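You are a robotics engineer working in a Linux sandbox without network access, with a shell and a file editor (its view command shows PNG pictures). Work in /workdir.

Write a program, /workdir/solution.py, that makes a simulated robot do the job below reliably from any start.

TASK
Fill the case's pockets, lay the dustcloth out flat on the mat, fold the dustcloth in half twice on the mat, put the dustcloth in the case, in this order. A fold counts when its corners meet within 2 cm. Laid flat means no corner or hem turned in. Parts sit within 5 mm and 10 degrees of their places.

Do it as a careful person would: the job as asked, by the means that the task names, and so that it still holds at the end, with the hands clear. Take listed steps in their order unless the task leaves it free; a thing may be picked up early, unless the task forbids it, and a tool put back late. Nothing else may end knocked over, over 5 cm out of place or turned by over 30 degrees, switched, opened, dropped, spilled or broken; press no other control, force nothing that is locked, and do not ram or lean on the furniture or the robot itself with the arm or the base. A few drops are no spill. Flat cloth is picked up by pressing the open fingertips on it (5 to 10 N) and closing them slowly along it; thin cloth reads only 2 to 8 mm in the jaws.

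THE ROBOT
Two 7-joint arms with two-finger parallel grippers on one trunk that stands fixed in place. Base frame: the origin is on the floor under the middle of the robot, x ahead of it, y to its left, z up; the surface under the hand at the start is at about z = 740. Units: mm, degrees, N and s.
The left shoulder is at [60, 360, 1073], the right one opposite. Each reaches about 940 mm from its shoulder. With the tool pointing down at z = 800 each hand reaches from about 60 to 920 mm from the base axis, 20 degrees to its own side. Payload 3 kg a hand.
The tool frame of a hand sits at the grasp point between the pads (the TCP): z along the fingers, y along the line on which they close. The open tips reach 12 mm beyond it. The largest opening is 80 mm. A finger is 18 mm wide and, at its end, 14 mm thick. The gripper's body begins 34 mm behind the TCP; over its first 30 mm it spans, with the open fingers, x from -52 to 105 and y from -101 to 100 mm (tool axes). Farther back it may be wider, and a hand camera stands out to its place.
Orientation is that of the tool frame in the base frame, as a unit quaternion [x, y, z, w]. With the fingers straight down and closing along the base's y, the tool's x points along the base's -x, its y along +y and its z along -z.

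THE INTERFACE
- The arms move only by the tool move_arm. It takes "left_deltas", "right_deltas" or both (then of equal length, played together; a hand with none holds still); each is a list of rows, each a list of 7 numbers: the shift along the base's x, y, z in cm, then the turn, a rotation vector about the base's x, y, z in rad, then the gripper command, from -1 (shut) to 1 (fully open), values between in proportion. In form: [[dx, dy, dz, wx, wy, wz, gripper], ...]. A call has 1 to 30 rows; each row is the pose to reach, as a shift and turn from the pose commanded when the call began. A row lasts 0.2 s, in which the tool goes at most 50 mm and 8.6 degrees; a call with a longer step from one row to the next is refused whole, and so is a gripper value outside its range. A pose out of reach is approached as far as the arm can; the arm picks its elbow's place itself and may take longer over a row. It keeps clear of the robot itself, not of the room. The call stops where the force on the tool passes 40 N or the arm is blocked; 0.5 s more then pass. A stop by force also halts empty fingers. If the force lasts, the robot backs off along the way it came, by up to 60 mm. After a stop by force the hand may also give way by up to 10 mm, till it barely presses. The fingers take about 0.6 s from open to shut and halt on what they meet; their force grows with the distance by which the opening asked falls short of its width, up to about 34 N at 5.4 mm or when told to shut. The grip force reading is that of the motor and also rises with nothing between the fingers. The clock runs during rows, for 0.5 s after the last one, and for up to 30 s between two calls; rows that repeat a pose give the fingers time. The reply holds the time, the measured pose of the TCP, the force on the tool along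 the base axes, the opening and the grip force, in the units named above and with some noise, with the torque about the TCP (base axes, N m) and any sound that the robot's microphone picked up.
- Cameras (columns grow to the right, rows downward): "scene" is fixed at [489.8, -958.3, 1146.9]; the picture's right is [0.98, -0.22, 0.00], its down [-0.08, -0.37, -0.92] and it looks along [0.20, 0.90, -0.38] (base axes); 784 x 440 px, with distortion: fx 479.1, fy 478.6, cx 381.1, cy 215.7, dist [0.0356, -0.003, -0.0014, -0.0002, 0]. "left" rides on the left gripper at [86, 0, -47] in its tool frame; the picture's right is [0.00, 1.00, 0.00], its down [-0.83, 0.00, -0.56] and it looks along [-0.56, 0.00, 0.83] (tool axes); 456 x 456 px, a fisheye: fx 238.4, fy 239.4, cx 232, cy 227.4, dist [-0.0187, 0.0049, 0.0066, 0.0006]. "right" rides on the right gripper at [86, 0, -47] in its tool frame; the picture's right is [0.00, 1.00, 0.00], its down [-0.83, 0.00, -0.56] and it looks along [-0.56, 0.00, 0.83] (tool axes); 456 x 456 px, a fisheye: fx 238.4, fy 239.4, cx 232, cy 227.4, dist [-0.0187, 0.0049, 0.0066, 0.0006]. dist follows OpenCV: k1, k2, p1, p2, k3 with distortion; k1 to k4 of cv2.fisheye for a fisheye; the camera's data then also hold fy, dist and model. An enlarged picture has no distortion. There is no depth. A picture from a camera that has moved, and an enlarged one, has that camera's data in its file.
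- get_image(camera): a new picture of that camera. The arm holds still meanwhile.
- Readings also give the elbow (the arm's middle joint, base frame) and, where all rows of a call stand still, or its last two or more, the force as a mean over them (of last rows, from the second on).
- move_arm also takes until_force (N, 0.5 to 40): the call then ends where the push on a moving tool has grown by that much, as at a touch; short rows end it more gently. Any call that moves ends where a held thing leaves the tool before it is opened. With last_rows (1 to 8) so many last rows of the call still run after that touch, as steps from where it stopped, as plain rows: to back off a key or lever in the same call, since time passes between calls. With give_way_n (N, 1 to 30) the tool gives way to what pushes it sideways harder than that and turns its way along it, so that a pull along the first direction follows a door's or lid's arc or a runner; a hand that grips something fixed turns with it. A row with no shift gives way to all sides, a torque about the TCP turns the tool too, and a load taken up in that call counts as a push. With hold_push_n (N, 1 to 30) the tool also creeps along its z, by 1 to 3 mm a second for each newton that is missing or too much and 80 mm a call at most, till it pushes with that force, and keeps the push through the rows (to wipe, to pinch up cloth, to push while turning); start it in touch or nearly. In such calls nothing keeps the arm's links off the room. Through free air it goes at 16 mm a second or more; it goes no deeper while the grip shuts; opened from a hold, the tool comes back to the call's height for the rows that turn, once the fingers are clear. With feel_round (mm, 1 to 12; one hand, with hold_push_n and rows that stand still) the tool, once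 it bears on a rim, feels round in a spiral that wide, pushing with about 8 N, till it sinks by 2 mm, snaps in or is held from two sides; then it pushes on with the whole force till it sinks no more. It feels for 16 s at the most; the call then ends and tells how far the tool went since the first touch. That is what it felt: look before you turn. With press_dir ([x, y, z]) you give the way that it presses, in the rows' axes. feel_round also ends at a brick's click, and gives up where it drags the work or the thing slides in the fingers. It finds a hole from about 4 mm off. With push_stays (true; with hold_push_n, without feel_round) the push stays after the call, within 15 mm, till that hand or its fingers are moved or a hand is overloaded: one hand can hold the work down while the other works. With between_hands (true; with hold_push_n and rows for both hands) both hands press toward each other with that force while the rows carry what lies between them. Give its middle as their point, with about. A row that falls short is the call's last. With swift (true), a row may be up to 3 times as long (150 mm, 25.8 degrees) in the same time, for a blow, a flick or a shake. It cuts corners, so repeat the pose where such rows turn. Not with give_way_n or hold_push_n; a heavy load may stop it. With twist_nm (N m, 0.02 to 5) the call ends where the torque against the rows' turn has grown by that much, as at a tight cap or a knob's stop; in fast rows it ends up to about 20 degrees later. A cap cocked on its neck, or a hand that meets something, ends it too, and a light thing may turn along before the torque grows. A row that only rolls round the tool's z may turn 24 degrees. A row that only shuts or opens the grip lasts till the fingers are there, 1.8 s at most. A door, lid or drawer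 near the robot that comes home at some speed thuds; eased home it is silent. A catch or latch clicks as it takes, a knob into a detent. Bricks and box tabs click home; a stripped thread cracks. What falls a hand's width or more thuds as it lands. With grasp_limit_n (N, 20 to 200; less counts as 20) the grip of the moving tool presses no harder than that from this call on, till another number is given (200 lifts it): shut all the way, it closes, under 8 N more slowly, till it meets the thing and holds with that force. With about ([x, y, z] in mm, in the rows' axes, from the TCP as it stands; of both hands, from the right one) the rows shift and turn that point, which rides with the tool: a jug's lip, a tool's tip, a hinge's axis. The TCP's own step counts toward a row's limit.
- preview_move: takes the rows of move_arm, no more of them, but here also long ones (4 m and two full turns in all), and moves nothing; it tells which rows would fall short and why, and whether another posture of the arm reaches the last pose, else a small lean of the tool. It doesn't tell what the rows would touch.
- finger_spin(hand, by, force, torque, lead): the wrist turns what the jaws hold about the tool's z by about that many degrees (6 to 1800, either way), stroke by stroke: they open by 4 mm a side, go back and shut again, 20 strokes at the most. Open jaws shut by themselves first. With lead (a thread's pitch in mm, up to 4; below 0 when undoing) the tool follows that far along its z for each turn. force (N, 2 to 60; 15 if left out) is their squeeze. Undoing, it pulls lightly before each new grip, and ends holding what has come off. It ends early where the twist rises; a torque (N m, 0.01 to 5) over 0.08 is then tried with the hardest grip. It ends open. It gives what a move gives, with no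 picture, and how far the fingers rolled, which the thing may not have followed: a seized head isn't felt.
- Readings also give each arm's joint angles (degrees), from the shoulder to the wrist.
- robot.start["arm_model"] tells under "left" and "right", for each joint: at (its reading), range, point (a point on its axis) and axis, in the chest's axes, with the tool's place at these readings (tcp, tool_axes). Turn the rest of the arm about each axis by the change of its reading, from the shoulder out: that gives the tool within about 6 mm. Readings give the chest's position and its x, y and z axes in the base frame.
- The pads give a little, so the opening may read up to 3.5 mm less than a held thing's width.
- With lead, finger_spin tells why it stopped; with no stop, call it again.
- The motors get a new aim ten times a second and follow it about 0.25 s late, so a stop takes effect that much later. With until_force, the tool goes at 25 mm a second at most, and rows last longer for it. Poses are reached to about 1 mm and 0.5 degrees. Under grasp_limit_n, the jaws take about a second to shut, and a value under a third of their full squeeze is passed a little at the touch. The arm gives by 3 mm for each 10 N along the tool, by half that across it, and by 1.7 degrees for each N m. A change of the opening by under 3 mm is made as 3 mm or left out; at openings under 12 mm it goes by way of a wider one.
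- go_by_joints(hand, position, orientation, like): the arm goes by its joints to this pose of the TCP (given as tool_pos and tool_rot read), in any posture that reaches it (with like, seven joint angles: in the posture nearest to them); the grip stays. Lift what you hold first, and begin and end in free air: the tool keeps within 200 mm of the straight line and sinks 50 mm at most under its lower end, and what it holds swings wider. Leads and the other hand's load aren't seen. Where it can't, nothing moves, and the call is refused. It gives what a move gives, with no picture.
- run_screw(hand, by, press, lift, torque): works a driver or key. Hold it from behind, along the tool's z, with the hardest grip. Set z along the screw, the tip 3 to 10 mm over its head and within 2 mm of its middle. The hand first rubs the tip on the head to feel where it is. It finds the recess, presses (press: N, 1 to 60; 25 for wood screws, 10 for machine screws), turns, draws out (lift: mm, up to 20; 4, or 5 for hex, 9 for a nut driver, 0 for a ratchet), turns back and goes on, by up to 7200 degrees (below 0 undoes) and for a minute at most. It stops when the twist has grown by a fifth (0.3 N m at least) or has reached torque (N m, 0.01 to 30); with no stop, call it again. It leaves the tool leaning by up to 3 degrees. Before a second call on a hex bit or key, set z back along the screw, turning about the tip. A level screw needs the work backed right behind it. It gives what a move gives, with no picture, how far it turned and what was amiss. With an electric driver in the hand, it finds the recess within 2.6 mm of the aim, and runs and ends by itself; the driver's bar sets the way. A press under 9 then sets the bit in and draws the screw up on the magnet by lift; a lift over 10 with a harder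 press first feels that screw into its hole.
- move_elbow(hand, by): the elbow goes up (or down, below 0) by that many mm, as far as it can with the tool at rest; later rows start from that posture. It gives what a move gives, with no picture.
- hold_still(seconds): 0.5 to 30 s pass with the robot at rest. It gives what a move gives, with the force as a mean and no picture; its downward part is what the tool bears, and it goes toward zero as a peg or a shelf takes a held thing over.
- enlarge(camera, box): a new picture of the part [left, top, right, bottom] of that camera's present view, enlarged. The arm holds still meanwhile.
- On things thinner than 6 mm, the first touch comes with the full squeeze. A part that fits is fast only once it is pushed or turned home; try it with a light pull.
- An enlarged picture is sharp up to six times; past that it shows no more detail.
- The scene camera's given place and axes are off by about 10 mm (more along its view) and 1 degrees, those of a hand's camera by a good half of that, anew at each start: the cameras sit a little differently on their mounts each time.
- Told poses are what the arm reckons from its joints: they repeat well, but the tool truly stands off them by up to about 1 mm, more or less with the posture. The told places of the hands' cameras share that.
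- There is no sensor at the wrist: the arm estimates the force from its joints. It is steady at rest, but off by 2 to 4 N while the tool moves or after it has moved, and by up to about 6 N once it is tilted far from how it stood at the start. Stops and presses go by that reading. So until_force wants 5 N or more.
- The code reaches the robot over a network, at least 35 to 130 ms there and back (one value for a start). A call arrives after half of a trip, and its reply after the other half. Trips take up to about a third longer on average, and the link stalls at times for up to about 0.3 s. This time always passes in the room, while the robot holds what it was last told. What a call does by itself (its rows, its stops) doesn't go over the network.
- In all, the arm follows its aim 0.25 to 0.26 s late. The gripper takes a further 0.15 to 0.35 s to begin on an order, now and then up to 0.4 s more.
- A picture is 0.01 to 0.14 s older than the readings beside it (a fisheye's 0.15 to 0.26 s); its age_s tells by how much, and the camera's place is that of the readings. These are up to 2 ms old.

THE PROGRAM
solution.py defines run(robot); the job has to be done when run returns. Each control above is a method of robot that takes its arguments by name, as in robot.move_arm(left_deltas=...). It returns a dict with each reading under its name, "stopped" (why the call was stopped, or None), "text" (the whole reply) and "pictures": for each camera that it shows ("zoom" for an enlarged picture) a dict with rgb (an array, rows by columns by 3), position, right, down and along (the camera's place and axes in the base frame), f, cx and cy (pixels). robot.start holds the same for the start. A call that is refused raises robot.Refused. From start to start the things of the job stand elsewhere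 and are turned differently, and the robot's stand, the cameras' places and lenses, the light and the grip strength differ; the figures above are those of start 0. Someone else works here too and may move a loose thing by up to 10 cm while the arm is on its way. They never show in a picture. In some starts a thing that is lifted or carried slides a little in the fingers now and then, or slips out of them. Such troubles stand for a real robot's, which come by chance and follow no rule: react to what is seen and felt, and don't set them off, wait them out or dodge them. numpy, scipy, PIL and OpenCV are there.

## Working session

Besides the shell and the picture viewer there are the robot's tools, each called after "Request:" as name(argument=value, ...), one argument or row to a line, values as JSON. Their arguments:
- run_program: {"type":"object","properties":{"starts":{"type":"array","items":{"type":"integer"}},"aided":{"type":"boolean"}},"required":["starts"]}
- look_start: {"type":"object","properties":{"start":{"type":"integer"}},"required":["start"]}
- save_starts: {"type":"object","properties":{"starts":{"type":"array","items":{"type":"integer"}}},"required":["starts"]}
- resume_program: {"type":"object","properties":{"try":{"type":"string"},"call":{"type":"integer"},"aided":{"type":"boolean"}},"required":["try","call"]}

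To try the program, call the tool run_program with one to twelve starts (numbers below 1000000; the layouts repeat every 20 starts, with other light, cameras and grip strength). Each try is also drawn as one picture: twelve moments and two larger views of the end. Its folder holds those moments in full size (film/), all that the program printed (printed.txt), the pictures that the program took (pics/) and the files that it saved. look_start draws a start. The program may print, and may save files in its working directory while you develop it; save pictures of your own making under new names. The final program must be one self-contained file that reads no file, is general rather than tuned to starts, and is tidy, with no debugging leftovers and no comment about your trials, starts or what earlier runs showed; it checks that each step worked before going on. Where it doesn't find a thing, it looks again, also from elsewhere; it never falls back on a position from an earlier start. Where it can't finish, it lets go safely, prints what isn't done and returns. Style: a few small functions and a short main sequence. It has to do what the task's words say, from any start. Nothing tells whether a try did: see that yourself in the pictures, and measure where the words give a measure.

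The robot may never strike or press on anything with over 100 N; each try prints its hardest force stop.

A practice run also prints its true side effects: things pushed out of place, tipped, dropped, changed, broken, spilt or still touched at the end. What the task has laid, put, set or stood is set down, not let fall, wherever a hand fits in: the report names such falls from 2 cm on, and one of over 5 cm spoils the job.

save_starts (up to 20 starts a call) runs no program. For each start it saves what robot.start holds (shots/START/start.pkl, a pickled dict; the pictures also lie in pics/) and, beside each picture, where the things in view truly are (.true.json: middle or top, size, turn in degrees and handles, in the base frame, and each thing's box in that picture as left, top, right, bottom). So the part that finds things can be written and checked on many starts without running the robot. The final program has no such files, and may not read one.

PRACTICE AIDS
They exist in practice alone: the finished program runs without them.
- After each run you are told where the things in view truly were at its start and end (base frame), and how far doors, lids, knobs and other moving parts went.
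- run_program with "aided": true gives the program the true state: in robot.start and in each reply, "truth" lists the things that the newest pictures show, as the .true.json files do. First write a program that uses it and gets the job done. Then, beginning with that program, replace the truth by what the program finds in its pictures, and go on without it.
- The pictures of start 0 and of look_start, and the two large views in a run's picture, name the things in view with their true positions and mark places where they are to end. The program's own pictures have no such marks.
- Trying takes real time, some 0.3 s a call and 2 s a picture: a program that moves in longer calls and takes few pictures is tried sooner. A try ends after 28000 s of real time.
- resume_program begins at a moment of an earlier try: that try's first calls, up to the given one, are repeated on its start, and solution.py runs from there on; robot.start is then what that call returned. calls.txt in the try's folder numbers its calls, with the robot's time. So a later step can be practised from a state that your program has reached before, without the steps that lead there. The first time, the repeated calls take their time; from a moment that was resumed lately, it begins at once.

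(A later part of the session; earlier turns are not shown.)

```bash
cd /workdir
ls runs | head -24 | tr '\n' ' '; for d in runs/008_* runs/009_* runs/011_*; do echo == $d; grep -v "^\[[0-9]* t[0-9.]*\] \(find\|pocket\)" $d/log.txt | cut -c1-170 | head -60; done 2>/dev/null | head -230
```

```text
002_start0 003_start0 004_start0 005_start0 006_start1 006_start11 006_start13 006_start19 006_start2 006_start4 006_start5 006_start6 007_start0 007_start11 008_start0 008_start11 009_start0 009_start1 009_start2 009_start3 010_start0 010_start4 010_start5 010_start6 == runs/008_start0
[5 t2.9] [742. -56. 742.] [ 742.5 -407.5  740. ] 0.0
[37 t34.8] mounts [ 2.1  4.3  3.7 -1.2  2.4 -4.7] [  2.3   3.5 -11.9  -2.9   1.1   6.3]
   [stop] 38 stopped in row 15 (left hand): the force on the tool passed its limit at 45 N (the readings are from after the
[41 t48.2] plan thread lock bottle True right [662.6 -57.8 788.   10.   20.    0.   80. ] [ 885.5 -395.5  819.   -15.    20.     0.    80. ]
[44 t52.4] take thread lock bottle [663.1 -58.7 742. ] [665.0, -59.0, 782.0] [663.1 -58.7 788.   10.   20.    0.   80. ]
[48 t58.8] gripped 24.6 25.9 [-0.2 -0.2 -0.2] [-0.1  0.   1. ]
[62 t72.0] insert thread lock bottle depth 12.9 aimed 13.0 [-0.1  0.6  0.1] [-1.7 -1.5  0.4] [ 892.9 -398.2  818.8  -15.2   19.6    0.3    0. ]
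[66 t78.2] plan grease pot True right [ 823.6 -179.7  775.    24.8   20.     0.    37.9] [ 887.1 -325.1  806.   -30.    20.     0.    37.9]
[69 t82.4] take grease pot [ 823.5 -180.   742. ] [825.0, -180.0, 763.0] [ 823.5 -180.   775.    24.8   20.     0.    37.9]
[73 t88.6] gripped 44.2 45.8 [ 0.3 -0.7 -0.5] [ 0.2 -0.8  0.2]
[84 t99.1] insert grease pot depth 13.0 aimed 13.0 [-0.2 -0.5  0. ] [-1.3 -0.3  1.5] [ 886.9 -325.3  805.5  -30.1   20.2   -0.     0. ]
[88 t105.1] plan short screwdriver True right [ 640.9 -165.   760.   -67.1   45.     0.    57.8] [ 887.8 -482.9  821.  -135.   -45.     0.    57.8]
[94 t114.1] take short screwdriver [ 668.4 -228.9  756.3] [653.0, -189.0, 756.0] [ 640.9 -164.6  760.   -66.9   45.     0.    57.8]
[98 t120.5] gripped 32.2 33.0 [-0.1  0.4  0.5] [-2.   1.9  1.3]
[106 t131.1] insert short screwdriver depth 29.6 aimed 30.0 [-0.5 -0.4  0.4] [ 0.2 -1.1 -0.9] [ 887.3 -483.1  826.4 -134.8  -45.4    0.4    0. ]
[110 t139.2] plan wax stick True right [ 728.1 -179.9  792.     0.    20.     0.    45. ] [ 811.8 -404.1  823.   -15.    20.     0.    45. ]
[113 t142.9] take wax stick [ 727.8 -178.5  742. ] [729.0, -178.0, 773.0] [ 727.8 -178.5  792.     0.    20.     0.    45. ]
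[117 t149.3] gripped 19.9 20.9 [0.  0.9 0.4] [-1.3 -1.   0.2]
[128 t159.5] insert wax stick depth 11.9 aimed 13.0 [-0.1  0.5  1.1] [-1.9 -0.1  2.3] [ 812.3 -404.   823.4  -14.5   19.8   -0.4    0. ]
[132 t165.8] plan bit box False None None None
[135 t170.6] plan tape roll True right [704.1  16.8 765.   15.   20.    0.   32.9] [ 812.3 -331.6  796.   -30.    20.     0.    32.9]
[138 t174.1] take tape roll [704.1  15.8 742. ] [706.0, 16.0, 754.0] [704.1  15.8 765.   15.   20.    0.   32.9]
[142 t180.4] gripped 51.8 54.0 [0.2 0.2 0.3] [-1.1 -1.5  1.1]
[153 t190.9] insert tape roll depth 7.0 aimed 7.2 [-0.8 -0.6  0.2] [-1.3 -1.4  1.5] [ 812.5 -332.3  802.1  -30.    20.1    0.3    0. ]
[157 t196.8] plan bit box False None None None
real 169 cpu 21
== runs/008_start11
[5 t3.5] [745.  49. 742.] [ 745.  -312.5  740. ] 0.0
[37 t32.1] mounts [-2.8  4.9  3.6  1.8  4.2 -6.8] [ 0.2 -6.9  2.4 -8.3  0.7 -0.3]
[41 t46.5] plan thread lock bottle False None None None
[44 t52.4] plan grease pot True right [775.2  31.7 775.   -5.   20.    0.   80. ] [ 882.  -227.5  806.     0.    20.     0.    80. ]
[47 t56.4] take grease pot [774.6  31.3 742. ] [776.0, 33.0, 763.0] [774.6  31.3 775.   -5.   20.    0.   80. ]
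[51 t61.6] gripped 44.2 46.0 [-0.2 -0.7 -0.4] [0.2 0.8 0.1]
[62 t72.2] insert grease pot depth 12.5 aimed 13.0 [ 0.3 -0.1  0.5] [0.2 1.1 0.3] [ 887.4 -226.8  805.6   -0.4   20.2    0.1    0. ]
[66 t78.3] plan short screwdriver False right [683.   33.6 760.  -83.6  -0.    0.   58. ] [619.5 -34.8 760.  -30.    0.    0.   58. ]
[69 t83.1] take short screwdriver [691.7 -35.3 756.3] [687.0, 9.0, 756.0] [681.9  34.  760.  -81.9   0.    0.   58. ]
[73 t89.4] gripped 31.8 33.0 [ 0.3 -0.1 -0.3] [0.  0.3 0.1]
   [stop] 77 stopped in row 1 (right hand): the force on the tool changed by as much as was asked; the commanded pose now l
[81 t99.9] plan short screwdriver True right [619.2 -34.5 760.  -28.3  45.    0.   45. ] [ 889.2 -385.   821.  -120.   -45.     0.    45. ]
[87 t109.7] take short screwdriver [679.1 -70.6 756.3] [642.0, -47.0, 756.0] [618.7 -35.2 760.  -30.4  45.    0.   45. ]
[91 t115.7] gripped 32.3 33.0 [ 0.2  0.1 -0.1] [-1.1 -1.6 -2.1]
[99 t126.9] insert short screwdriver depth 34.9 aimed 35.0 [-0.2 -0.3  0. ] [-0.8  0.2  1.2] [ 888.9 -384.3  820.9 -119.9  -45.    -0.1    0. ]
[103 t134.8] plan wax stick False left [812.3 191.4 792.   -0.   20.    0.   80. ] [665.  89. 792. -15.  20.   0.  80.]
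[107 t144.4] take wax stick [811.2 189.4 742. ] [812.0, 191.0, 773.0] [811.2 189.4 792.   -0.   20.    0.   80. ]
[111 t149.2] gripped 20.0 20.9 [ 0.8 -0.2 -0.1] [-1.5 -0.8  0.1]
   [stop] 115 stopped in row 1 (left hand): the force on the tool changed by as much as was asked; the commanded pose now li
[120 t165.7] plan wax stick True right [664.3  89.7 792.   15.   20.    0.   80. ] [ 812.1 -305.1  823.   -15.    20.     0.    80. ]
[123 t169.2] take wax stick [665.2  88.5 742. ] [666.0, 90.0, 773.0] [665.2  88.5 792.   15.   20.    0.   80. ]
[127 t174.0] gripped 20.0 21.0 [ 0.7  0.1 -0.1] [-1.   1.4  0.4]
[138 t185.1] insert wax stick depth 13.4 aimed 13.0 [-0.4 -0.6 -0.4] [1.4 1.4 0.5] [ 813.2 -305.6  822.9  -15.1   20.1    0.     0. ]
[142 t191.6] plan bit box False None None None
[145 t196.2] plan tape roll True right [738.9 109.3 765.   19.9  20.    0.   33. ] [ 812.5 -232.9  796.   -30.    20.     0.    33. ]
[148 t199.6] take tape roll [739.6 108.4 742. ] [741.0, 109.0, 754.0] [739.6 108.4 765.   19.9  20.    0.   33. ]
[152 t205.9] gripped 52.4 54.0 [ 0.2  0.6 -0.5] [-2.   0.7 -0.4]
[163 t216.3] insert tape roll depth 6.5 aimed 6.3 [-1.   0.6 -0.2] [ 0.5  0.7 -1.8] [ 812.9 -233.1  802.2  -30.2   20.1   -0.5    0. ]
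[167 t222.5] plan thread lock bottle False left [861.1  13.4 788.  -35.   40.    0.   80. ] [785. -31. 788. -30.  40.  -0.  80.]
[171 t232.9] take thread lock bottle [859.9  13.2 742. ] [861.0, 14.0, 782.0] [859.9  13.2 788.  -35.   40.    0.   80. ]
[175 t238.7] gripped 24.9 26.0 [-0.3  0.5  0.3] [-1.7 -0.1 -0.5]
[184 t254.5] plan thread lock bottle True right [786.  -31.5 788.  -45.   20.    0.   80. ] [ 893.5 -299.5  819.   -30.    20.     0.    80. ]
[187 t257.9] take thread lock bottle [784.7 -31.  742. ] [786.0, -30.0, 782.0] [784.7 -31.  788.  -45.   20.    0.   80. ]
[191 t263.7] gripped 25.1 26.0 [-0.8 -0.   0.6] [ 0.3  0.1 -0.3]
[202 t274.7] insert thread lock bottle depth 11.9 aimed 13.0 [ 0.2 -0.   1.1] [ 0.6 -0.8  0.3] [ 893.2 -299.1  819.6  -30.2   19.7    0.2    0. ]
[206 t281.1] plan bit box False None None None
real 222 cpu 24
== runs/009_start0
[5 t3.1] [742. -56. 742.] [ 742.5 -407.5  740. ] 0.0
[37 t32.9] mounts [ 2.2  3.9  3.4 -1.5  2.1 -4.2] [  2.3   3.7 -11.7  -2.5   1.2   6.1]
[41 t50.2] plan thread lock bottle True right [663.3 -58.3 788.   10.   20.   -0.   80. ] [ 885.5 -395.5  818.   -15.    20.    -0.    80. ]
[44 t54.8] take thread lock bottle [663.3 -58.8 742. ] [665.0, -59.0, 782.0] [663.3 -58.8 788.   10.   20.   -0.   80. ]
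[48 t60.3] gripped 24.6 25.9 [ 0.3 -0.1 -0.2] [ 0.5 -0.7  1.6]
[62 t73.5] insert thread lock bottle depth 14.2 aimed 14.0 [-0.1  0.  -0.2] [0.1 0.1 2.3] [ 893.4 -398.   817.8  -15.1   20.1   -0.1    0. ]
[66 t79.7] plan grease pot True right [ 823.6 -179.8  775.    24.7   20.    -0.    37.9] [ 887.1 -325.   805.   -30.    20.     0.    37.9]
[69 t83.6] take grease pot [ 823.4 -180.2  742. ] [825.0, -180.0, 763.0] [ 823.4 -180.2  775.    24.7   20.     0.    37.9]
[73 t89.8] gripped 44.2 45.8 [-0.3 -0.   0. ] [-0.7 -0.7  0.9]
[84 t100.5] insert grease pot depth 14.1 aimed 14.0 [-0.2 -0.3 -0.1] [-1.   1.2  1.5] [ 886.4 -325.   805.   -29.9   20.    -0.     0. ]
[88 t106.4] plan short screwdriver True right [ 641.1 -165.1  760.   -66.3   45.    -0.    57.8] [ 887.5 -482.7  821.  -135.   -45.     0.    57.8]
[94 t115.8] take short screwdriver [ 668.4 -228.9  756.3] [653.0, -189.0, 756.0] [ 640.8 -164.5  760.   -66.8   45.     0.    57.8]
[98 t122.4] gripped 32.2 33.0 [ 0.6  0.2 -0.2] [-0.1  0.6  1.1]
[106 t133.2] insert short screwdriver depth 29.6 aimed 29.4 [ 0.8 -0.5 -0.2] [ 0.  -2.2  0.9] [ 887.6 -482.8  826.6 -134.9  -45.5    0.2    0. ]
[110 t141.3] plan bit box False right [863.7 -99.  767.    5.   30.   -0.   45. ] [ 662. -136.  767.  -90.   30.   -0.   45.]
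[113 t145.5] take bit box [862.6 -99.7 742. ] [864.0, -99.0, 756.0] [862.6 -99.7 767.    3.8  30.   -0.   45. ]
[117 t151.3] gripped 33.6 34.0 [-0.1  0.3  0.1] [-3.2  0.8  1.4]
[125 t164.4] plan bit box True right [ 660.2 -137.4  767.     1.2   20.    -0.    46. ] [ 811.6 -481.8  797.     0.    20.    -0.    46. ]
[128 t168.0] take bit box [ 660.4 -137.8  742. ] [662.0, -137.0, 756.0] [ 660.4 -137.8  767.     0.2   20.    -0.    46. ]
[132 t174.1] gripped 69.7 70.0 [0.1 0.9 0. ] [-2.1 -0.2  0.3]
[143 t184.6] insert bit box depth 8.4 aimed 8.9 [0.6 0.9 0.5] [-1.  -0.6 -1.2] [ 812.5 -482.5  802.1    0.3   19.8    0.3    0. ]
[147 t191.4] plan wax stick True right [ 727.9 -180.   792.    -5.    20.    -0.    80. ] [ 812.  -404.9  822.   -14.8   20.    -0.    80. ]
[150 t195.2] take wax stick [ 727.6 -178.4  742. ] [729.0, -178.0, 773.0] [ 727.6 -178.4  792.    -5.    20.    -0.    80. ]
[154 t200.0] gripped 19.6 21.0 [-0.   0.1  0.2] [ 1.2 -1.3  1.2]
[165 t210.2] insert wax stick depth 13.2 aimed 14.0 [0.4 0.2 0.8] [-0.9 -0.1  3. ] [ 812.1 -404.3  822.2  -14.4   19.9    0.     0. ]
[169 t216.7] plan tape roll True right [704.2  16.7 765.   13.1  20.   -0.   33. ] [ 811.8 -331.8  795.   -29.8   20.    -0.    33. ]
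[172 t220.1] take tape roll [704.   15.6 742. ] [706.0, 16.0, 754.0] [704.   15.6 765.   13.1  20.   -0.   33. ]
[176 t226.4] gripped 52.1 54.0 [-0.3 -0.   0.6] [ 0.9 -0.3  0.7]
[187 t236.8] insert tape roll depth 7.2 aimed 7.7 [ 0.3 -0.8  0.5] [-1.3 -0.3  1.3] [ 811.8 -331.8  801.9  -29.6   20.3   -0.     0. ]
real 205 cpu 16
== runs/009_start1
[5 t3.6] [748. -50. 742.] [ 750. -410.  740.] -1.0
[37 t34.3] mounts [-0.1 -2.   6.6  0.4  3.3 -2.6] [-0.9 -8.2  4.8 -7.9  0.5 -3.2]
[41 t50.8] plan thread lock bottle True right [725.7  -9.9 788.   15.   20.   -0.   80. ] [ 893.2 -400.5  818.   -16.    20.    -0.    80. ]
[44 t55.3] take thread lock bottle [726.  -10.5 742. ] [725.0, -9.0, 782.0] [726.  -10.5 788.   15.   20.   -0.   80. ]
[48 t61.1] gripped 24.5 26.0 [-0.2  0.  -0.2] [-1.1  1.2 -1.3]
[59 t72.7] insert thread lock bottle depth 13.7 aimed 14.0 [0.2 0.5 0.3] [-0.6 -0.3 -1.9] [ 895.7 -399.1  817.8  -15.6   19.8    0.     0. ]
[63 t79.1] plan grease pot True right [ 801.8 -146.   775.    -5.    20.    -0.    38. ] [ 891.1 -326.1  805.   -31.    20.    -0.    38. ]
[66 t83.1] take grease pot [ 801.1 -146.1  742. ] [800.0, -145.0, 763.0] [ 801.1 -146.1  775.    -5.    20.    -0.    38. ]
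[70 t89.4] gripped 44.1 46.0 [-0.  -0.3  0.7] [-2.   1.4  0.2]
[81 t99.6] insert grease pot depth 13.8 aimed 14.0 [-0.2  0.3  0.2] [-0.8  0.2 -0.2] [ 889.1 -326.2  805.7  -31.    20.     0.3    0. ]
[85 t106.4] plan short screwdriver False None None None
[88 t117.6] plan bit box True right [845.2 -47.  767.   15.4  30.   -0.   58. ] [ 811.4 -481.4  797.    -1.    30.    -0.    58. ]
[91 t121.5] take bit box [844.5 -47.6 742. ] [843.0, -47.0, 756.0] [844.5 -47.6 767.   16.   30.   -0.   58. ]
[95 t127.5] gripped 69.6 70.0 [ 0.3 -0.8  0.4] [-1.2  1.4  0.9]
   [stop] 106 stopped in row 1 (right hand): the force on the tool changed by as much as was asked; the commanded pose now l
[106 t139.9] insert bit box depth 1.3 aimed 8.8 [ 0.2 -0.3  7.5] [-0.6  2.7 -0.9] [ 815.2 -483.4  802.6   -0.3   29.8    0.2    0. ]
   [stop] 107 stopped in row 2 (right hand): it sank and bears again, or is held from two sides; the commanded pose is now t
[107 t144.0] felt [-0.   1.8 -2.2] time: 144.0
left_tool_pos: [449.5, 330.1, 1079.1]
left_tool_rot: [0.0, 1.0, 0.001, -0.003]
left_contact_force: [-0.1, 0.3, 0.0]
left_mean force: [-0.34, -0.64, -0.31]
left_ft_torque: [0.07, -0.06, 0.2
[112 t151.8] plan wax stick True right [ 707.8 -185.5  792.     5.    20.    -0.    80. ] [ 815.3 -405.9  822.   -15.1   20.     0.    80. ]
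[115 t155.7] take wax stick [ 708.3 -184.4  742. ] [707.0, -184.0, 773.0] [ 708.3 -184.4  792.     5.    20.    -0.    80. ]
[119 t161.5] gripped 19.6 21.0 [-0.3  0.1  0.6] [-0.6 -0.2 -1. ]
[130 t172.1] insert wax stick depth 13.9 aimed 14.0 [-0.5 -0.1  0.1] [-1.1 -0.2  1.3] [ 815.1 -405.1  822.6  -15.    20.     0.4    0. ]
[134 t178.7] plan tape roll True right [705.4  89.3 765.   20.   20.   -0.   33. ] [ 815.5 -332.6  795.   -30.1   20.    -0.    33. ]
[137 t182.4] take tape roll [705.3  88.9 742. ] [704.0, 90.0, 754.0] [705.3  88.9 765.   20.   20.    0.   33. ]
[141 t188.9] gripped 52.1 53.8 [ 0.3 -0.4  0.1] [-2.2  0.1 -0.9]
   [stop] 144 stopped in row 6 (right hand): the held thing left the tool; the commanded pose is now the measured one
[161 t215.9] plan tape roll True right [717.3  15.8 765.   19.9   0.   -0.   65.8] [ 815.1 -333.   795.  -225.    -0.    -0.    65.8]
[164 t219.5] take tape roll [717.2  14.6 742. ] [716.0, 16.0, 754.0] [717.2  14.6 765.   19.9   0.   -0.   65.8]
[168 t225.6] gripped 53.2 54.0 [ 0.1 -0.   0.5] [0.5 1.  0.9]
   [text] 172 ['right hand out of reach, approached as far as the arm can: row 18 (row 18: the arm is stretched; short by 8.0 mm and 4.0 degrees)']
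[180 t243.6] insert tape roll depth 10.4 aimed 9.7 [-0.8 -0.2 -0.7] [0.2 0.9 1. ] [ 816.  -332.1  799.8 -224.9   -0.3   -0.3    0. ]
[185 t254.4] plan short screwdriver False None None None
real 238 cpu 43
== runs/009_start2
[5 t3.7] [739. -50. 742.] [ 740.  -402.5  740. ] -1.0
[37 t36.0] mounts [-4.5 -3.8  5.1  0.5 -3.6  8. ] [ 0.4  7.5 -5.6  3.4 -5.5 -3. ]
[41 t52.3] plan thread lock bottle True right [ 815.4 -139.4  788.    -5.    20.     0.    80. ] [ 883.2 -393.   818.   -16.    20.    -0.    80. ]
[44 t56.2] take thread lock bottle [ 813.9 -138.8  742. ] [814.0, -138.0, 782.0] [ 813.9 -138.8  788.    -5.    20.     0.    80. ]
[48 t61.7] gripped 24.8 26.0 [0.8 0.2 1.1] [0.  0.9 1.2]
[62 t74.2] insert thread lock bottle depth 14.2 aimed 14.0 [-0.1 -0.  -0.2] [-0.6  1.  -1. ] [ 895.  -399.5  819.1  -16.1   19.9   -0.     0. ]
[66 t80.6] plan grease pot True right [569.7  -9.1 775.   25.   20.   -0.   38. ] [ 889.5 -326.2  805.   -31.    20.    -0.    38. ]
[69 t85.7] take grease pot [569.5 -10.3 742. ] [569.0, -9.0, 763.0] [569.5 -10.3 775.   25.   20.   -0.   38. ]
[73 t92.3] gripped 43.9 46.0 [-0.1  0.   0.7] [ 0.1  1.6 -1. ]
   [stop] 76 stopped in row 11 (right hand): the held thing left the tool; the commanded pose is now the measured one
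[87 t110.3] plan grease pot True right [ 746.3 -219.5  775.    -0.4   20.    -0.    58. ] [ 890.6 -329.7  805.   -31.    20.    -0.    58. ]
[93 t117.7] plan grease pot True right [ 746.4 -219.5  775.    -0.2   20.     0.    58. ] [ 890.6 -329.7  805.   -31.    20.    -0.    58. ]
[99 t125.3] plan grease pot True right [ 746.6 -219.2  775.    -0.2   20.    -0.    58. ] [ 890.6 -329.7  805.   -31.    20.    -0.    58. ]
[105 t132.5] plan grease pot True right [ 747.2 -218.8  775.    -0.3   20.    -0.    58. ] [ 890.6 -329.7  805.   -31.    20.     0.    58. ]
[108 t136.7] take grease pot [ 745.3 -222.1  742. ] [747.0, -223.0, 765.0] [ 745.3 -222.1  775.    -0.3   20.    -0.    58. ]
[112 t143.3] gripped 42.8 46.0 [0.4 0.1 1.9] [0.3 0.8 2. ]
   [stop] 123 stopped in row 1 (right hand): the force on the tool changed by as much as was asked; the commanded pose now l
[123 t153.5] insert grease pot depth 4.4 aimed 14.0 [0.8 0.3 9.6] [-0.3  0.8 -1.8] [ 888.4 -326.7  806.9  -30.7   20.2   -0.2    0. ]
[127 t159.8] plan short screwdriver False right [ 625.  -127.1  760.   -51.5    0.    -0.    58. ] [ 583.5 -163.8  760.   -30.     0.    -0.    58. ]
[130 t163.9] take short screwdriver [ 669.4 -180.2  756.3] [641.0, -147.0, 756.0] [ 623.9 -127.   760.   -49.5   -0.    -0.    58. ]
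[134 t170.4] gripped 31.7 33.0 [-0.3  0.3  0.2] [ 0.1  0.3 -0.1]
   [stop] 138 stopped in row 1 (right hand): the force on the tool changed by as much as was asked; the commanded pose now l
[142 t180.1] plan short screwdriver False right [ 596.2 -171.1  760.   -28.1   25.    -0.    45. ] [ 553.5 -133.7  760.  -210.    25.    -0.    45. ]
[145 t184.1] take short screwdriver [ 535.7 -135.9  756.3] [606.0, -176.0, 756.0] [ 596.  -171.5  760.   -30.5   25.    -0.    45. ]
[149 t190.3] gripped 32.0 33.0 [-0.  -0.3 -0.3] [-0.4  1.9 -1.8]
   [stop] 153 stopped in row 1 (right hand): the force on the tool changed by as much as was asked; the commanded pose now l
[161 t212.8] plan short screwdriver False right [ 562.9 -142.3  760.  -217.    25.     0.    45. ] [ 553.5 -103.8  760.   -30.    25.    -0.    45. ]
[165 t221.7] take short screwdriver [ 505.2 -103.6  756.3] [541.0, -127.0, 757.0] [ 564.7 -140.5  760.  -211.8   25.    -0.    45. ]
[169 t227.8] gripped 32.2 33.0 [ 0.8 -0.3 -0.4] [1.2 2.2 0.8]
   [stop] 173 stopped in row 1 (right hand): the force on the tool changed by as much as was asked; the commanded pose now l
[177 t241.8] plan short screwdriver True right [ 552.1 -104.4  760.   -35.2   45.    -0.    45. ] [ 886.2 -484.1  821.  -136.   -45.     0.    45. ]
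[183 t251.9] take short screwdriver [ 611.  -140.8  756.3] [574.0, -117.0, 758.0] [ 551.1 -104.5  760.   -31.3   45.    -0.    45. ]
[187 t258.4] gripped 32.2 33.0 [0.6 0.6 0.2] [-0.2  0.1 -3.2]
[195 t269.7] insert short screwdriver depth 31.4 aimed 30.6 [-0.  -0.3 -0.8] [ 2.2  1.5 -0.7] [ 889.2 -484.5  825.2 -135.5  -44.7   -0.1    0. ]
[199 t277.9] plan bit box False None None None
[202 t283.4] plan wax stick True right [643.5 -11.2 792.   20.   20.   -0.   45. ] [ 814.8 -404.4  822.   -16.    20.    -0.    45. ]
[205 t286.8] take wax stick [644.2 -12.9 742. ] [644.0, -12.0, 773.0] [644.2 -12.9 792.   20.   20.   -0.   45. ]
[209 t293.6] gripped 20.0 20.9 [ 0.5 -0.4  0. ] [-1.   1.5 -1.7]
[220 t304.8] insert wax stick depth 14.3 aimed 14.0 [-0.1 -0.4 -0.3] [-0.2  0.1  0.6] [ 814.2 -406.3  822.   -15.8   20.    -0.1    0. ]
[224 t311.3] plan tape roll True right [686.5  84.5 765.   15.1  20.   -0.   32.9] [ 815.1 -333.7  795.   -31.    20.    -0.    32.9]
[227 t314.7] take tape roll [686.  83. 742.] [686.0, 84.0, 754.0] [686.   83.  765.   15.1  20.   -0.   32.9]
[231 t321.1] gripped 52.7 53.8 [-0.3  0.1  0. ] [ 0.9  0.4 -0.3]
[242 t331.8] insert tape roll depth 6.4 aimed 7.1 [-0.4 -0.5  0.7] [ 0.8  0.9 -2.2] [ 813.9 -333.5  801.9  -31.1   20.    -0.1    0. ]
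[246 t338.1] plan bit box False None None None
real 275 cpu 29
== runs/009_start3
[5 t4.4] [748. -53. 742.] [ 750. -410.  740.] -1.0
[37 t38.3] mounts [ 0.4  2.8 11.2 -2.1  0.1  6.3] [-0.  -1.1  1.6  1.9  1.8 -0.7]
[44 t59.7] plan thread lock bottle True right [652.5 113.8 788.   30.   20.   -0.   80. ] [ 893.2 -400.5  818.   -16.    20.    -0.    80. ]
[47 t63.2] take thread lock bottle [653.5 113.2 742. ] [654.0, 113.0, 782.0] [653.5 113.2 788.   30.   20.   -0.   80. ]
[51 t69.0] gripped 24.4 25.9 [ 0.3 -0.4 -0.1] [-2.3  2.1  3.2]
[62 t81.3] insert thread lock bottle depth 13.7 aimed 14.0 [0.3 0.1 0.3] [-1.5  0.8  3.1] [ 894.3 -398.1  817.9  -16.1   20.     0.3    0. ]
[69 t91.9] plan grease pot True right [ 859.7 -195.   775.   -10.    20.    -0.    37.9] [ 889.6 -324.9  805.   -31.    20.    -0.    37.9]
[72 t96.2] take grease pot [ 859.5 -195.5  742. ] [860.0, -196.0, 763.0] [ 859.5 -195.5  775.   -10.    20.    -0.    37.9]
[76 t102.9] gripped 43.8 45.8 [-0.  -0.4  0.2] [-1.3  1.8  2. ]
[87 t112.9] insert grease pot depth 13.9 aimed 14.0 [-0.7 -0.   0.1] [-0.3  3.   2.6] [ 888.1 -325.5  805.2  -30.7   19.8    0.3    0. ]
[94 t122.9] plan short screwdriver False None None None
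[100 t135.0] plan bit box True right [621.9  33.6 767.  -17.5  20.   -0.   57.8] [ 810.3 -480.7  797.   -91.    20.    -0.    57.8]
[103 t138.5] take bit box [621.8  33.5 742. ] [622.0, 34.0, 756.0] [621.8  33.5 767.  -16.9  20.   -0.   57.8]
[107 t144.5] gripped 33.7 34.0 [-0.  -0.1 -0.4] [0.3 1.3 2.7]
[118 t156.9] insert bit box depth 8.1 aimed 8.7 [ 0.  -0.2  0.6] [0.7 0.4 0.1] [ 813.3 -481.6  801.9  -90.1   20.3   -0.     0. ]
[122 t163.7] plan wax stick True right [ 700.4 -185.   792.    -5.    20.    -0.    46. ] [ 813.5 -404.1  822.   -15.2   20.    -0.    46. ]
[125 t167.4] take wax stick [ 700.6 -183.2  742. ] [701.0, -183.0, 773.0] [ 700.6 -183.2  792.    -5.    20.    -0.    46. ]
[129 t174.5] gripped 19.8 21.0 [0.3 0.  0. ] [-2.1  3.   1.5]
[140 t185.2] insert wax stick depth 13.7 aimed 14.0 [0.2 0.4 0.3] [0.6 2.2 2.6] [ 813.8 -403.8  822.   -15.2   20.2   -0.     0. ]
[144 t191.8] plan tape roll True right [ 772.  -125.2  765.    10.    20.    -0.    33. ] [ 813.7 -331.2  795.   -30.2   20.    -0.    33. ]
[147 t195.5] take tape roll [ 771.2 -125.3  742. ] [772.0, -125.0, 754.0] [ 771.2 -125.3  765.    10.    20.    -0.    33. ]
[151 t201.6] gripped 53.2 54.0 [ 0.3 -0.4  0.4] [-0.3  0.7  1.5]
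[162 t212.0] insert tape roll depth 7.6 aimed 7.5 [-0.2  0.2 -0.1] [-2.2  2.3  2. ] [ 813.6 -332.1  801.9  -30.2   19.8    0.1    0. ]
[166 t218.0] plan short screwdriver False None None None
real 203 cpu 37
== runs/011_start0
[5 t2.9] [742. -56. 742.] [ 742.5 -407.5  740. ] 0.0
[37 t34.1] mounts [ 2.   4.3  3.1 -1.3  2.8 -4.4] [  2.2   3.7 -12.   -2.5   1.4   6.7]
[38 t40.3] CHECKPOINT cpa 38
[42 t49.9] plan thread lock bottle True right [662.4 -58.1 788.   10.   20.    0.   80. ] [ 885.5 -395.5  818.   -15.    20.    -0.    80. ]
[45 t54.0] take thread lock bottle [663.2 -58.7 742. ] [665.0, -59.0, 782.0] [663.2 -58.7 788.   10.   20.    0.   80. ]
[49 t59.5] gripped 24.6 25.9 [-0.1 -0.2  0.2] [-0.8 -0.3  2.7]
[63 t72.7] insert thread lock bottle depth 13.7 aimed 14.0 [0.6 0.1 0.3] [0.4 0.7 0.2] [ 892.9 -398.1  818.2  -14.8   19.8   -0.     0. ]
[67 t78.9] plan grease pot True right [ 823.4 -180.1  775.    24.2   20.    -0.    37.9] [ 887.  -325.2  805.   -30.    20.    -0.    37.9]
[70 t82.7] take grease pot [ 823.3 -180.   742. ] [825.0, -180.0, 763.0] [ 823.3 -180.   775.    24.2   20.    -0.    37.9]
[74 t88.9] gripped 44.2 45.8 [ 0.3 -0.1  0.2] [-0.7 -1.4  0.8]
[85 t99.5] insert grease pot depth 13.8 aimed 14.0 [-0.2  0.2  0.2] [-1.2 -0.9  0.3] [ 887.  -325.5  805.2  -29.8   20.1    0.4    0. ]
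[89 t105.6] plan short screwdriver True right [ 641.5 -164.7  760.  -248.1  -20.    -0.    57.8] [ 886.6 -480.4  821.     0.    70.     0.    57.8]
[100 t130.0] plan short screwdriver True right [ 641.1 -164.9  760.  -246.9  -20.    -0.    57.8] [ 886.2 -480.2  821.     0.    70.    -0.    57.8]
[111 t154.1] plan short screwdriver True right [ 641.1 -165.5  760.  -247.2  -20.     0.    57.8] [ 886.1 -480.   821.    -0.    70.    -0.    57.8]
[122 t178.6] plan short screwdriver True right [ 641.1 -165.3  760.  -247.4  -20.    -0.    57.8] [ 886.4 -480.2  821.     0.    70.     0.    57.8]
[133 t203.3] plan short screwdriver True right [ 641.6 -165.1  760.  -246.7  -20.    -0.    57.8] [ 886.4 -480.2  821.     0.    70.     0.    57.8]
[144 t228.6] plan short screwdriver True right [ 641.8 -164.8  760.  -248.   -20.    -0.    57.8] [ 886.2 -480.2  821.     0.    70.     0.    57.8]
[155 t254.3] plan bit box True right [864.  -99.6 767.    4.2  30.   -0.   57.8] [ 811.4 -481.7  797.   -90.    30.    -0.    57.8]
[158 t258.3] take bit box [862.4 -99.4 742. ] [864.0, -99.0, 756.0] [862.4 -99.4 767.    3.8  30.   -0.   57.8]
[162 t264.8] gripped 33.6 34.0 [-0.2  0.1 -0.1] [-0.7  0.   0.1]
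[188 t305.5] plan bit box True right [863.2 -99.1 767.    5.3  30.   -0.   46. ] [ 812.  -481.5  797.   -90.    30.    -0.    46. ]
[191 t309.5] take bit box [861.8 -99.1 742. ] [864.0, -99.0, 756.0] [861.8 -99.1 767.    4.   30.   -0.   46. ]
```

```bash
cd /workdir; for d in runs/011_start[456] runs/010_*; do echo == $d; grep -v "^\[[0-9]* t[0-9.]*\] \(find\|pocket\|gripped\)" $d/log.txt | cut -c1-150 | head -44; done 2>/dev/null | head -150; grep -l "left the tool" runs/*/log.txt | tr '\n' ' '
```

```text
== runs/011_start4
[5 t3.2] [751. -56. 742.] [ 757.5 -412.5  740. ] 1.0
[37 t35.5] mounts [ 3.1  5.4  5.1 -1.8 -4.2  0.7] [ 4.8 -3.6 -2.6  5.3 -1.7  4.3]
[38 t41.7] CHECKPOINT cpa 38
[45 t56.2] plan thread lock bottle True right [717.3 121.2 788.   20.   20.   -0.   80. ] [ 900.3 -398.   818.   -14.    20.    -0.    80. ]
[48 t59.5] take thread lock bottle [717.8 118.6 742. ] [718.0, 119.0, 782.0] [717.8 118.6 788.   20.   20.   -0.   80. ]
[63 t77.2] insert thread lock bottle depth 14.1 aimed 14.0 [ 0.2 -0.6 -0.1] [ 2.3 -2.8 -0.2] [ 893.9 -398.1  818.3  -13.5   20.     0.1    0. ]
[70 t87.3] plan grease pot True right [624.8  47.9 775.   20.   20.   -0.   37.9] [ 886.8 -325.2  805.   -29.    20.    -0.    37.9]
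[73 t90.7] take grease pot [624.1  46.8 742. ] [625.0, 47.0, 763.0] [624.1  46.8 775.   20.   20.   -0.   37.9]
[88 t109.9] insert grease pot depth 14.1 aimed 14.0 [-0.4  0.7 -0.1] [ 1.3 -0.8  1.9] [ 887.3 -325.2  805.3  -29.4   20.3   -0.2    0. ]
[92 t116.1] plan short screwdriver False None None None
[95 t124.7] plan bit box True right [ 662.4 -172.3  767.     5.9   20.    -0.    57.8] [ 815.1 -483.   797.     1.    20.    -0.    57.8]
[98 t128.8] take bit box [ 662.9 -172.7  742. ] [664.0, -173.0, 756.0] [ 662.9 -172.7  767.     5.7   20.    -0.    57.8]
[113 t146.5] insert bit box depth 8.8 aimed 8.9 [0.  0.7 0.1] [ 3.3 -2.6  0.3] [ 812.5 -482.2  802.1    0.3   20.1   -0.2    0. ]
[117 t153.2] plan wax stick True right [801.9  58.5 792.   10.   30.    0.   80. ] [ 812.8 -404.7  822.   -14.8   30.    -0.    80. ]
[120 t157.7] take wax stick [801.3  55.5 742. ] [802.0, 55.0, 773.0] [801.3  55.5 792.   10.   30.    0.   80. ]
[135 t174.2] insert wax stick depth 14.0 aimed 14.0 [-0.   0.7  0. ] [ 2.1 -1.2  1.4] [ 812.5 -404.   821.9  -14.9   30.1    0.3    0. ]
[139 t180.6] plan tape roll True right [ 807.5 -160.3  765.    -0.3   30.    -0.    32.9] [ 812.7 -331.5  795.   -29.8   30.    -0.    32.9]
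[142 t184.2] take tape roll [ 806.9 -160.2  742. ] [808.0, -160.0, 754.0] [ 806.9 -160.2  765.    -0.3   30.    -0.    32.9]
[157 t200.3] insert tape roll depth 6.0 aimed 6.9 [0.1 0.2 0.9] [ 2.1 -2.7  1.7] [ 813.1 -331.9  802.8  -30.1   30.1   -0.4    0. ]
[161 t206.1] plan short screwdriver True right [744.4 -13.1 760.  -51.4  45.    0.   66. ] [ 889.1 -482.8  821.  -134.8  -45.     0.    66. ]
[167 t215.9] take short screwdriver [787.7 -68.  756.3] [761.0, -34.0, 756.0] [744.4 -13.  760.  -51.8  45.    0.   66. ]
[179 t234.2] insert short screwdriver depth 30.4 aimed 30.8 [-0.3  0.6  0.3] [ 0.2 -4.3  2.9] [ 888.1 -483.   825.7 -134.7  -45.     0.     0. ]
   [text] 181 ['right hand out of reach, approached as far as the arm can: row 7 (row 7: the arm is stretched; short by 6.0 mm and 7.0 degrees)']
[185 t244.8] CHECKPOINT cpb 185
real 196 cpu 19
== runs/011_start6
[5 t3.5] [739. -56. 742.] [ 745.  -407.5  740. ] 1.0
[37 t34.9] mounts [-7.5  1.6  6.1  2.5  1.6 -1.2] [ 3.7  0.6 -2.3 -2.2 -2.8  6.3]
[38 t41.1] CHECKPOINT cpa 38
[42 t50.8] plan thread lock bottle True right [ 871.7 -151.2  788.    -5.    20.    -0.    80. ] [ 887.8 -393.   818.   -14.    20.    -0.    80. ]
[45 t54.6] take thread lock bottle [ 869.7 -150.5  742. ] [871.0, -150.0, 782.0] [ 869.7 -150.5  788.    -5.    20.     0.    80. ]
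[60 t70.4] insert thread lock bottle depth 13.8 aimed 14.0 [-0.1 -0.5  0.2] [-0.2  0.2 -0.6] [ 892.8 -398.6  817.8  -14.3   20.2    0.2    0. ]
[64 t76.9] plan grease pot True right [ 592.7 -171.6  775.     0.    20.    -0.    38. ] [ 886.  -325.7  805.   -29.    20.    -0.    38. ]
[67 t81.0] take grease pot [ 592.7 -171.   742. ] [594.0, -171.0, 763.0] [ 592.7 -171.   775.     0.    20.    -0.    38. ]
[82 t97.7] insert grease pot depth 14.2 aimed 14.0 [-0.6  0.1 -0.2] [ 0.2 -0.1 -1.2] [ 886.4 -325.6  805.5  -28.6   20.3   -0.2    0. ]
[86 t104.0] plan short screwdriver True right [ 669.8  -30.1  760.  -234.1  -20.    -0.    57.8] [ 889.5 -480.9  821.     1.    70.    -0.    57.8]
[97 t127.8] plan short screwdriver True right [ 670.   -30.   760.  -233.4  -20.    -0.    57.8] [ 886.6 -480.7  821.     1.    70.     0.    57.8]
[108 t151.3] plan short screwdriver True right [ 670.4  -30.3  760.  -233.3  -20.    -0.    57.8] [ 886.4 -480.8  821.     1.    70.    -0.    57.8]
[119 t175.3] plan short screwdriver True right [ 670.1  -30.   760.  -233.8  -20.    -0.    57.8] [ 886.6 -480.8  821.     1.    70.    -0.    57.8]
[130 t199.1] plan short screwdriver True right [ 670.1  -30.6  760.  -232.2  -20.    -0.    57.8] [ 886.5 -481.   821.     1.    70.     0.    57.8]
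[141 t222.7] plan short screwdriver True right [ 670.1  -30.1  760.  -232.4  -20.    -0.    57.8] [ 886.6 -480.9  821.     1.    70.     0.    57.8]
[152 t246.6] plan bit box True right [ 778.9 -149.7  767.    -4.9   20.    -0.    57.8] [ 811.8 -483.7  797.     1.    20.    -0.    57.8]
[155 t250.4] take bit box [ 777.3 -149.7  742. ] [779.0, -149.0, 756.0] [ 777.3 -149.7  767.    -3.9   20.    -0.    57.8]
[170 t267.5] insert bit box depth 9.1 aimed 9.1 [-0.2 -0.2  0. ] [ 0.4  0.  -1.8] [ 812.1 -483.   802.1   -0.    20.     0.2    0. ]
[174 t274.2] plan wax stick True right [815.9  -6.2 792.    5.   20.   -0.   80. ] [ 812.2 -405.4  822.   -14.9   20.    -0.    80. ]
[177 t277.6] take wax stick [814.7  -7.9 742. ] [816.0, -7.0, 773.0] [814.7  -7.9 792.    5.   20.   -0.   80. ]
[192 t293.5] insert wax stick depth 13.6 aimed 14.0 [0.3 0.4 0.4] [ 0.7 -0.1 -1.7] [ 811.8 -404.7  822.4  -14.7   20.1    0.1    0. ]
[196 t300.0] plan tape roll True right [691.8  76.5 765.   20.   20.   -0.   33. ] [ 812.2 -332.4  795.   -29.9   20.    -0.    33. ]
[199 t303.4] take tape roll [691.4  75.7 742. ] [693.0, 76.0, 754.0] [691.4  75.7 765.   20.   20.   -0.   33. ]
[214 t320.8] insert tape roll depth 7.0 aimed 7.1 [ 0.2 -1.   0.1] [ 0.3  1.  -0.3] [ 812.2 -332.8  801.9  -29.8   19.9   -0.     0. ]
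[218 t327.0] plan short screwdriver False None None None
[218 t327.0] not in its pocket: short screwdriver
[223 t355.2] CHECKPOINT cpb 223
real 263 cpu 33
== runs/010_start0
[5 t3.1] [742. -56. 742.] [ 742.5 -407.5  740. ] 0.0
[37 t31.0] mounts [ 1.7  4.1  3.3 -1.4  3.1 -4.6] [  2.5   3.2 -11.9  -3.4   1.    5.9]
[38 t36.5] CHECKPOINT cpa 38
[42 t46.0] plan thread lock bottle True right [662.5 -57.8 788.   10.   20.   -0.   80. ] [ 885.5 -395.5  818.   -15.    20.    -0.    80. ]
[45 t49.8] take thread lock bottle [663.4 -58.9 742. ] [665.0, -59.0, 782.0] [663.4 -58.9 788.   10.   20.   -0.   80. ]
[63 t68.5] insert thread lock bottle depth 14.6 aimed 14.0 [ 0.1  0.7 -0.6] [-0.8 -0.6  1.1] [ 893.3 -398.3  818.2  -15.    20.2    0.1    0. ]
[67 t74.7] plan grease pot True right [ 824.  -180.   775.    19.9   20.    -0.    37.9] [ 887.3 -325.3  805.   -30.    20.    -0.    37.9]
[70 t78.4] take grease pot [ 823.4 -180.2  742. ] [825.0, -180.0, 763.0] [ 823.4 -180.2  775.    19.9   20.     0.    37.9]
[85 t95.3] insert grease pot depth 13.6 aimed 14.0 [0.3 0.1 0.4] [-0.9 -0.2  1.4] [ 886.8 -325.5  804.7  -29.6   20.1    0.     0. ]
[89 t101.3] plan short screwdriver False None None None
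[92 t108.9] plan bit box True right [863.4 -99.2 767.    4.5  30.   -0.   58. ] [ 811.8 -482.   797.   -90.    30.    -0.    58. ]
[95 t112.7] take bit box [862.7 -99.5 742. ] [864.0, -99.0, 756.0] [862.7 -99.5 767.    3.8  30.   -0.   58. ]
[125 t156.2] plan bit box True right [864.  -99.4 767.    5.1  30.   -0.   46. ] [ 812.  -481.5  797.   -90.    30.    -0.    46. ]
[128 t160.0] take bit box [862.9 -99.6 742. ] [864.0, -100.0, 756.0] [862.9 -99.6 767.    3.9  30.   -0.   46. ]
   [stop] 154 stopped in row 1 (right hand): the force on the tool changed by as much as was asked; the commanded pose now l
[158 t202.5] plan bit box True right [ 863.9 -100.   767.     5.5   30.     0.    46. ] [ 812.  -481.5  797.   -90.    30.     0.    46. ]
[164 t209.9] plan bit box True right [809.2 -58.  767.    4.1  20.   -0.   46. ] [ 812.  -481.5  797.   -90.    20.    -0.    46. ]
[167 t213.4] take bit box [809.2 -58.6 742. ] [811.0, -58.0, 756.0] [809.2 -58.6 767.    4.5  20.   -0.   46. ]
[182 t230.9] insert bit box depth 8.7 aimed 9.1 [0.3 0.5 0.4] [-1.1 -0.8  1. ] [ 812.6 -481.9  802.   -89.7   20.    -0.3    0. ]
[186 t237.5] plan wax stick True right [ 727.8 -179.6  792.    -5.    20.    -0.    46. ] [ 812.4 -403.9  822.   -14.9   20.    -0.    46. ]
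[189 t241.0] take wax stick [ 727.8 -178.5  742. ] [729.0, -178.0, 773.0] [ 727.8 -178.5  792.    -5.    20.    -0.    46. ]
[204 t258.3] insert wax stick depth 13.6 aimed 14.0 [ 0.2 -0.1  0.4] [-1.6 -0.2 -0.1] [ 812.7 -404.4  822.1  -14.8   20.3   -0.3    0. ]
[208 t264.7] plan tape roll True right [703.8  16.9 765.   15.   20.   -0.   33. ] [ 812.1 -331.8  795.   -29.9   20.    -0.    33. ]
[211 t268.0] take tape roll [704.4  15.8 742. ] [706.0, 16.0, 754.0] [704.4  15.8 765.   15.   20.   -0.   33. ]
[226 t284.2] insert tape roll depth 5.8 aimed 6.3 [0.  0.2 0.5] [-1.8 -0.2  0.4] [ 812.2 -332.1  801.9  -30.3   20.1    0.1    0. ]
[230 t290.1] plan short screwdriver False None None None
[230 t290.1] not in its pocket: short screwdriver
[235 t311.9] CHECKPOINT cpb 235
real 263 cpu 33
== runs/010_start4
[5 t3.2] [751. -56. 742.] [ 757.5 -412.5  740. ] 1.0
[37 t34.2] mounts [ 3.7  6.   5.7 -0.2 -5.5  0.1] [ 4.6 -3.4 -2.6  5.4 -1.3  4. ]
[38 t39.8] CHECKPOINT cpa 38
[45 t53.0] plan thread lock bottle True right [717.2 120.8 788.   20.   20.   -0.   80. ] [ 900.3 -398.   818.   -14.    20.    -0.    80. ]
[48 t56.2] take thread lock bottle [717.6 118.5 742. ] [718.0, 119.0, 782.0] [717.6 118.5 788.   20.   20.   -0.   80. ]
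[63 t75.2] insert thread lock bottle depth 14.2 aimed 14.0 [ 0.3 -0.1 -0.2] [ 1.2 -0.7  2.5] [ 893.8 -398.1  817.7  -14.3   20.     0.5    0. ]
[70 t85.0] plan grease pot True right [624.6  47.7 775.   15.   20.   -0.   37.9] [ 886.6 -325.1  805.   -29.    20.    -0.    37.9]
[73 t88.2] take grease pot [623.9  46.9 742. ] [625.0, 47.0, 763.0] [623.9  46.9 775.   15.   20.   -0.   37.9]
[88 t106.3] insert grease pot depth 13.8 aimed 14.0 [0.  0.  0.2] [ 2.2 -0.2  1.1] [ 887.6 -325.   804.8  -28.8   19.9    0.1    0. ]
[92 t112.6] plan short screwdriver False None None None
[95 t120.2] plan bit box True right [ 661.9 -172.2  767.     6.3   20.    -0.    58. ] [ 815.3 -482.8  797.     1.    20.    -0.    58. ]
[98 t124.2] take bit box [ 662.5 -172.6  742. ] [664.0, -173.0, 756.0] [ 662.5 -172.6  767.     5.8   20.     0.    58. ]
[113 t141.6] insert bit box depth 9.0 aimed 9.1 [0.3 0.1 0.1] [ 1.4 -1.1  1.1] [ 813.3 -481.8  801.9    0.6   19.9    0.1    0. ]
[117 t148.0] plan wax stick True right [802.   58.5 792.   20.   30.   -0.   80. ] [ 812.6 -404.3  822.   -14.8   30.    -0.    80. ]
[120 t151.6] take wax stick [801.4  55.7 742. ] [802.0, 55.0, 773.0] [801.4  55.7 792.   20.   30.   -0.   80. ]
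[135 t167.8] insert wax stick depth 14.5 aimed 14.0 [-0.3 -0.1 -0.5] [ 3.  -1.1  1.5] [ 812.3 -403.8  821.5  -14.6   29.8   -0.     0. ]
[139 t174.2] plan tape roll True right [ 808.  -160.3  765.    -5.9   30.    -0.    32.9] [ 812.5 -331.5  795.   -29.8   30.    -0.    32.9]
[142 t177.7] take tape roll [ 806.8 -160.1  742. ] [808.0, -160.0, 754.0] [ 806.8 -160.1  765.    -5.9   30.     0.    32.9]
[157 t193.3] insert tape roll depth 5.8 aimed 6.2 [-0.7  0.   0.4] [ 1.5 -2.5  2. ] [ 812.4 -331.8  802.5  -29.6   30.3   -0.1    0. ]
[161 t199.4] plan short screwdriver False None None None
[161 t199.4] not in its pocket: short screwdriver
[166 t221.1] CHECKPOINT cpb 166
real 177 cpu 25
== runs/010_start5
[5 t3.4] [742. -53. 742.] [ 742.5 -407.5  740. ] 0.0
[37 t34.6] mounts [ 4.  -4.4 -5.7 -5.   0.2  4.6] [ 1.   2.5 -2.1 -2.6  0.  -0. ]
[38 t40.0] CHECKPOINT cpa 38
[45 t53.2] plan thread lock bottle True right [816.2 -60.1 788.   10.   20.   -0.   80. ] [ 885.5 -395.5  818.   -15.    20.    -0.    80. ]
[48 t56.8] take thread lock bottle [815.5 -60.7 742. ] [814.0, -59.0, 782.0] [815.5 -60.7 788.   10.   20.   -0.   80. ]
   [stop] 55 stopped in row 6 (right hand): the held thing left the tool; the commanded pose is now the measured one
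[69 t81.5] plan thread lock bottle True right [ 817.4 -131.1  788.   -50.    20.    -0.    37.9] [ 895.4 -399.4  818.   -15.    20.    -0.    37.9]
[72 t85.3] take thread lock bottle [ 815.9 -130.5  742. ] [815.0, -129.0, 782.0] [ 815.9 -130.5  788.   -50.    20.    -0.    37.9]
[87 t102.8] insert thread lock bottle depth 11.5 aimed 14.0 [0.5 0.3 2.5] [-2.1  0.3  3. ] [ 894.7 -399.5  818.5  -15.4   20.    -0.     0. ]
[94 t112.5] plan grease pot True right [ 825.6 -180.8  775.     5.    20.    -0.    37.9] [ 889.3 -326.6  805.   -30.    20.    -0.    37.9]
[97 t116.4] take grease pot [ 825.4 -182.1  742. ] [825.0, -181.0, 763.0] [ 825.4 -182.1  775.     5.    20.    -0.    37.9]
[112 t133.5] insert grease pot depth 13.6 aimed 14.0 [ 0.1 -0.3  0.4] [-1.1 -0.9 -0.6] [ 889.  -327.2  804.9  -30.    20.     0.2    0. ]
[119 t142.7] plan short screwdriver False None None None
[125 t152.8] plan bit box True right [765.3  38.2 767.  -14.5  20.   -0.   58. ] [ 814.  -483.7  797.   -90.    20.    -0.    58. ]
[128 t156.1] take bit box [765.2  36.9 742. ] [764.0, 38.0, 756.0] [765.2  36.9 767.  -15.1  20.   -0.   58. ]
   [stop] 135 stopped in row 6 (right hand): the held thing left the tool; the commanded pose is now the measured one
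   [stop] 148 stopped in row 17 (right hand): the force on the tool passed its limit at 40 N (the readings are from after th
[155 t190.4] plan bit box True right [763.6  31.5 767.  -16.4  20.    0.   46. ] [ 813.8 -482.8  797.   -89.9   20.    -0.    46. ]
[158 t193.8] take bit box [763.   30.7 742. ] [762.0, 31.0, 756.0] [763.   30.7 767.  -16.9  20.   -0.   46. ]
   [stop] 173 stopped in row 1 (right hand): the force on the tool changed by as much as was asked; the commanded pose now l
[173 t211.1] insert bit box depth -2.1 aimed 9.1 [ 0.2 -0.2 11.2] [-0.6  0.4 -0.5] [ 813.6 -482.5  801.9  -89.8   20.2   -0.     0. ]
   [stop] 174 stopped in row 2 (right hand): it sank and bears again, or is held from two sides; the commanded pose is now t
[174 t216.7] felt [-1.6 -2.3 -1.8] time: 216.7
left_tool_pos: [450.1, 329.8, 1080.0]
left_tool_rot: [-0.001, 1.0, -0.001, -0.002]
left_contact_force: [0.8, 0.7, -2.0]
left_mean force: [1.22, 1.08, -2.21]
left_ft_torque: [0.02, 0.06, 0.
[179 t224.2] plan wax stick True right [651.3  56.9 792.   20.   20.   -0.   46. ] [ 813.4 -405.1  822.   -14.9   20.    -0.    46. ]
[182 t227.7] take wax stick [651.3  55.  742. ] [650.0, 56.0, 773.0] [651.3  55.  792.   20.   20.   -0.   46. ]
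[197 t246.1] insert wax stick depth 13.6 aimed 14.0 [ 0.1 -0.3  0.4] [-0.8 -0.1  0.2] [ 813.1 -405.4  821.9  -15.    20.     0.1    0. ]
[201 t252.6] plan tape roll True right [ 740.1 -115.7  765.     4.3    0.    -0.    32.9] [ 812.9 -332.9  795.  -224.9   -0.    -0.    32.9]
[204 t255.9] take tape roll [ 739.6 -116.9  742. ] [739.0, -116.0, 754.0] [ 739.6 -116.9  765.     4.3    0.    -0.    32.9]
   [stop] 211 stopped in row 6 (right hand): the held thing left the tool; the commanded pose is now the measured one
[227 t293.3] plan tape roll True right [ 740.4 -107.7  765.   -50.    20.    -0.    65.8] [ 813.5 -329.9  795.   -29.9   20.     0.    65.8]
[230 t297.0] take tape roll [ 739.1 -108.5  742. ] [739.0, -108.0, 754.0] [ 739.1 -108.5  765.   -50.    20.    -0.    65.8]
[245 t313.1] insert tape roll depth 7.6 aimed 6.7 [-0.1 -0.  -0.9] [-0.4 -0.2 -1.5] [ 812.5 -333.1  802.   -30.1   20.3    0.2    0. ]
[249 t319.1] plan short screwdriver False None None None
[249 t319.1] not in its pocket: short screwdriver
[254 t341.4] CHECKPOINT cpb 254
runs/009_start1/log.txt runs/009_start2/log.txt runs/010_start5/log.txt runs/029_start4/log.txt runs/033_start4/log.txt runs/035_start4/log.txt runs/036_start4/log.txt runs/053_start4/log.txt runs/056_start4/log.txt runs/058_start4/log.txt runs/060_start4/log.txt runs/062_start4/log.txt runs/063_start4/log.txt runs/086_start4/log.txt runs/092_start4/log.txt runs/108_start4/log.txt 
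```

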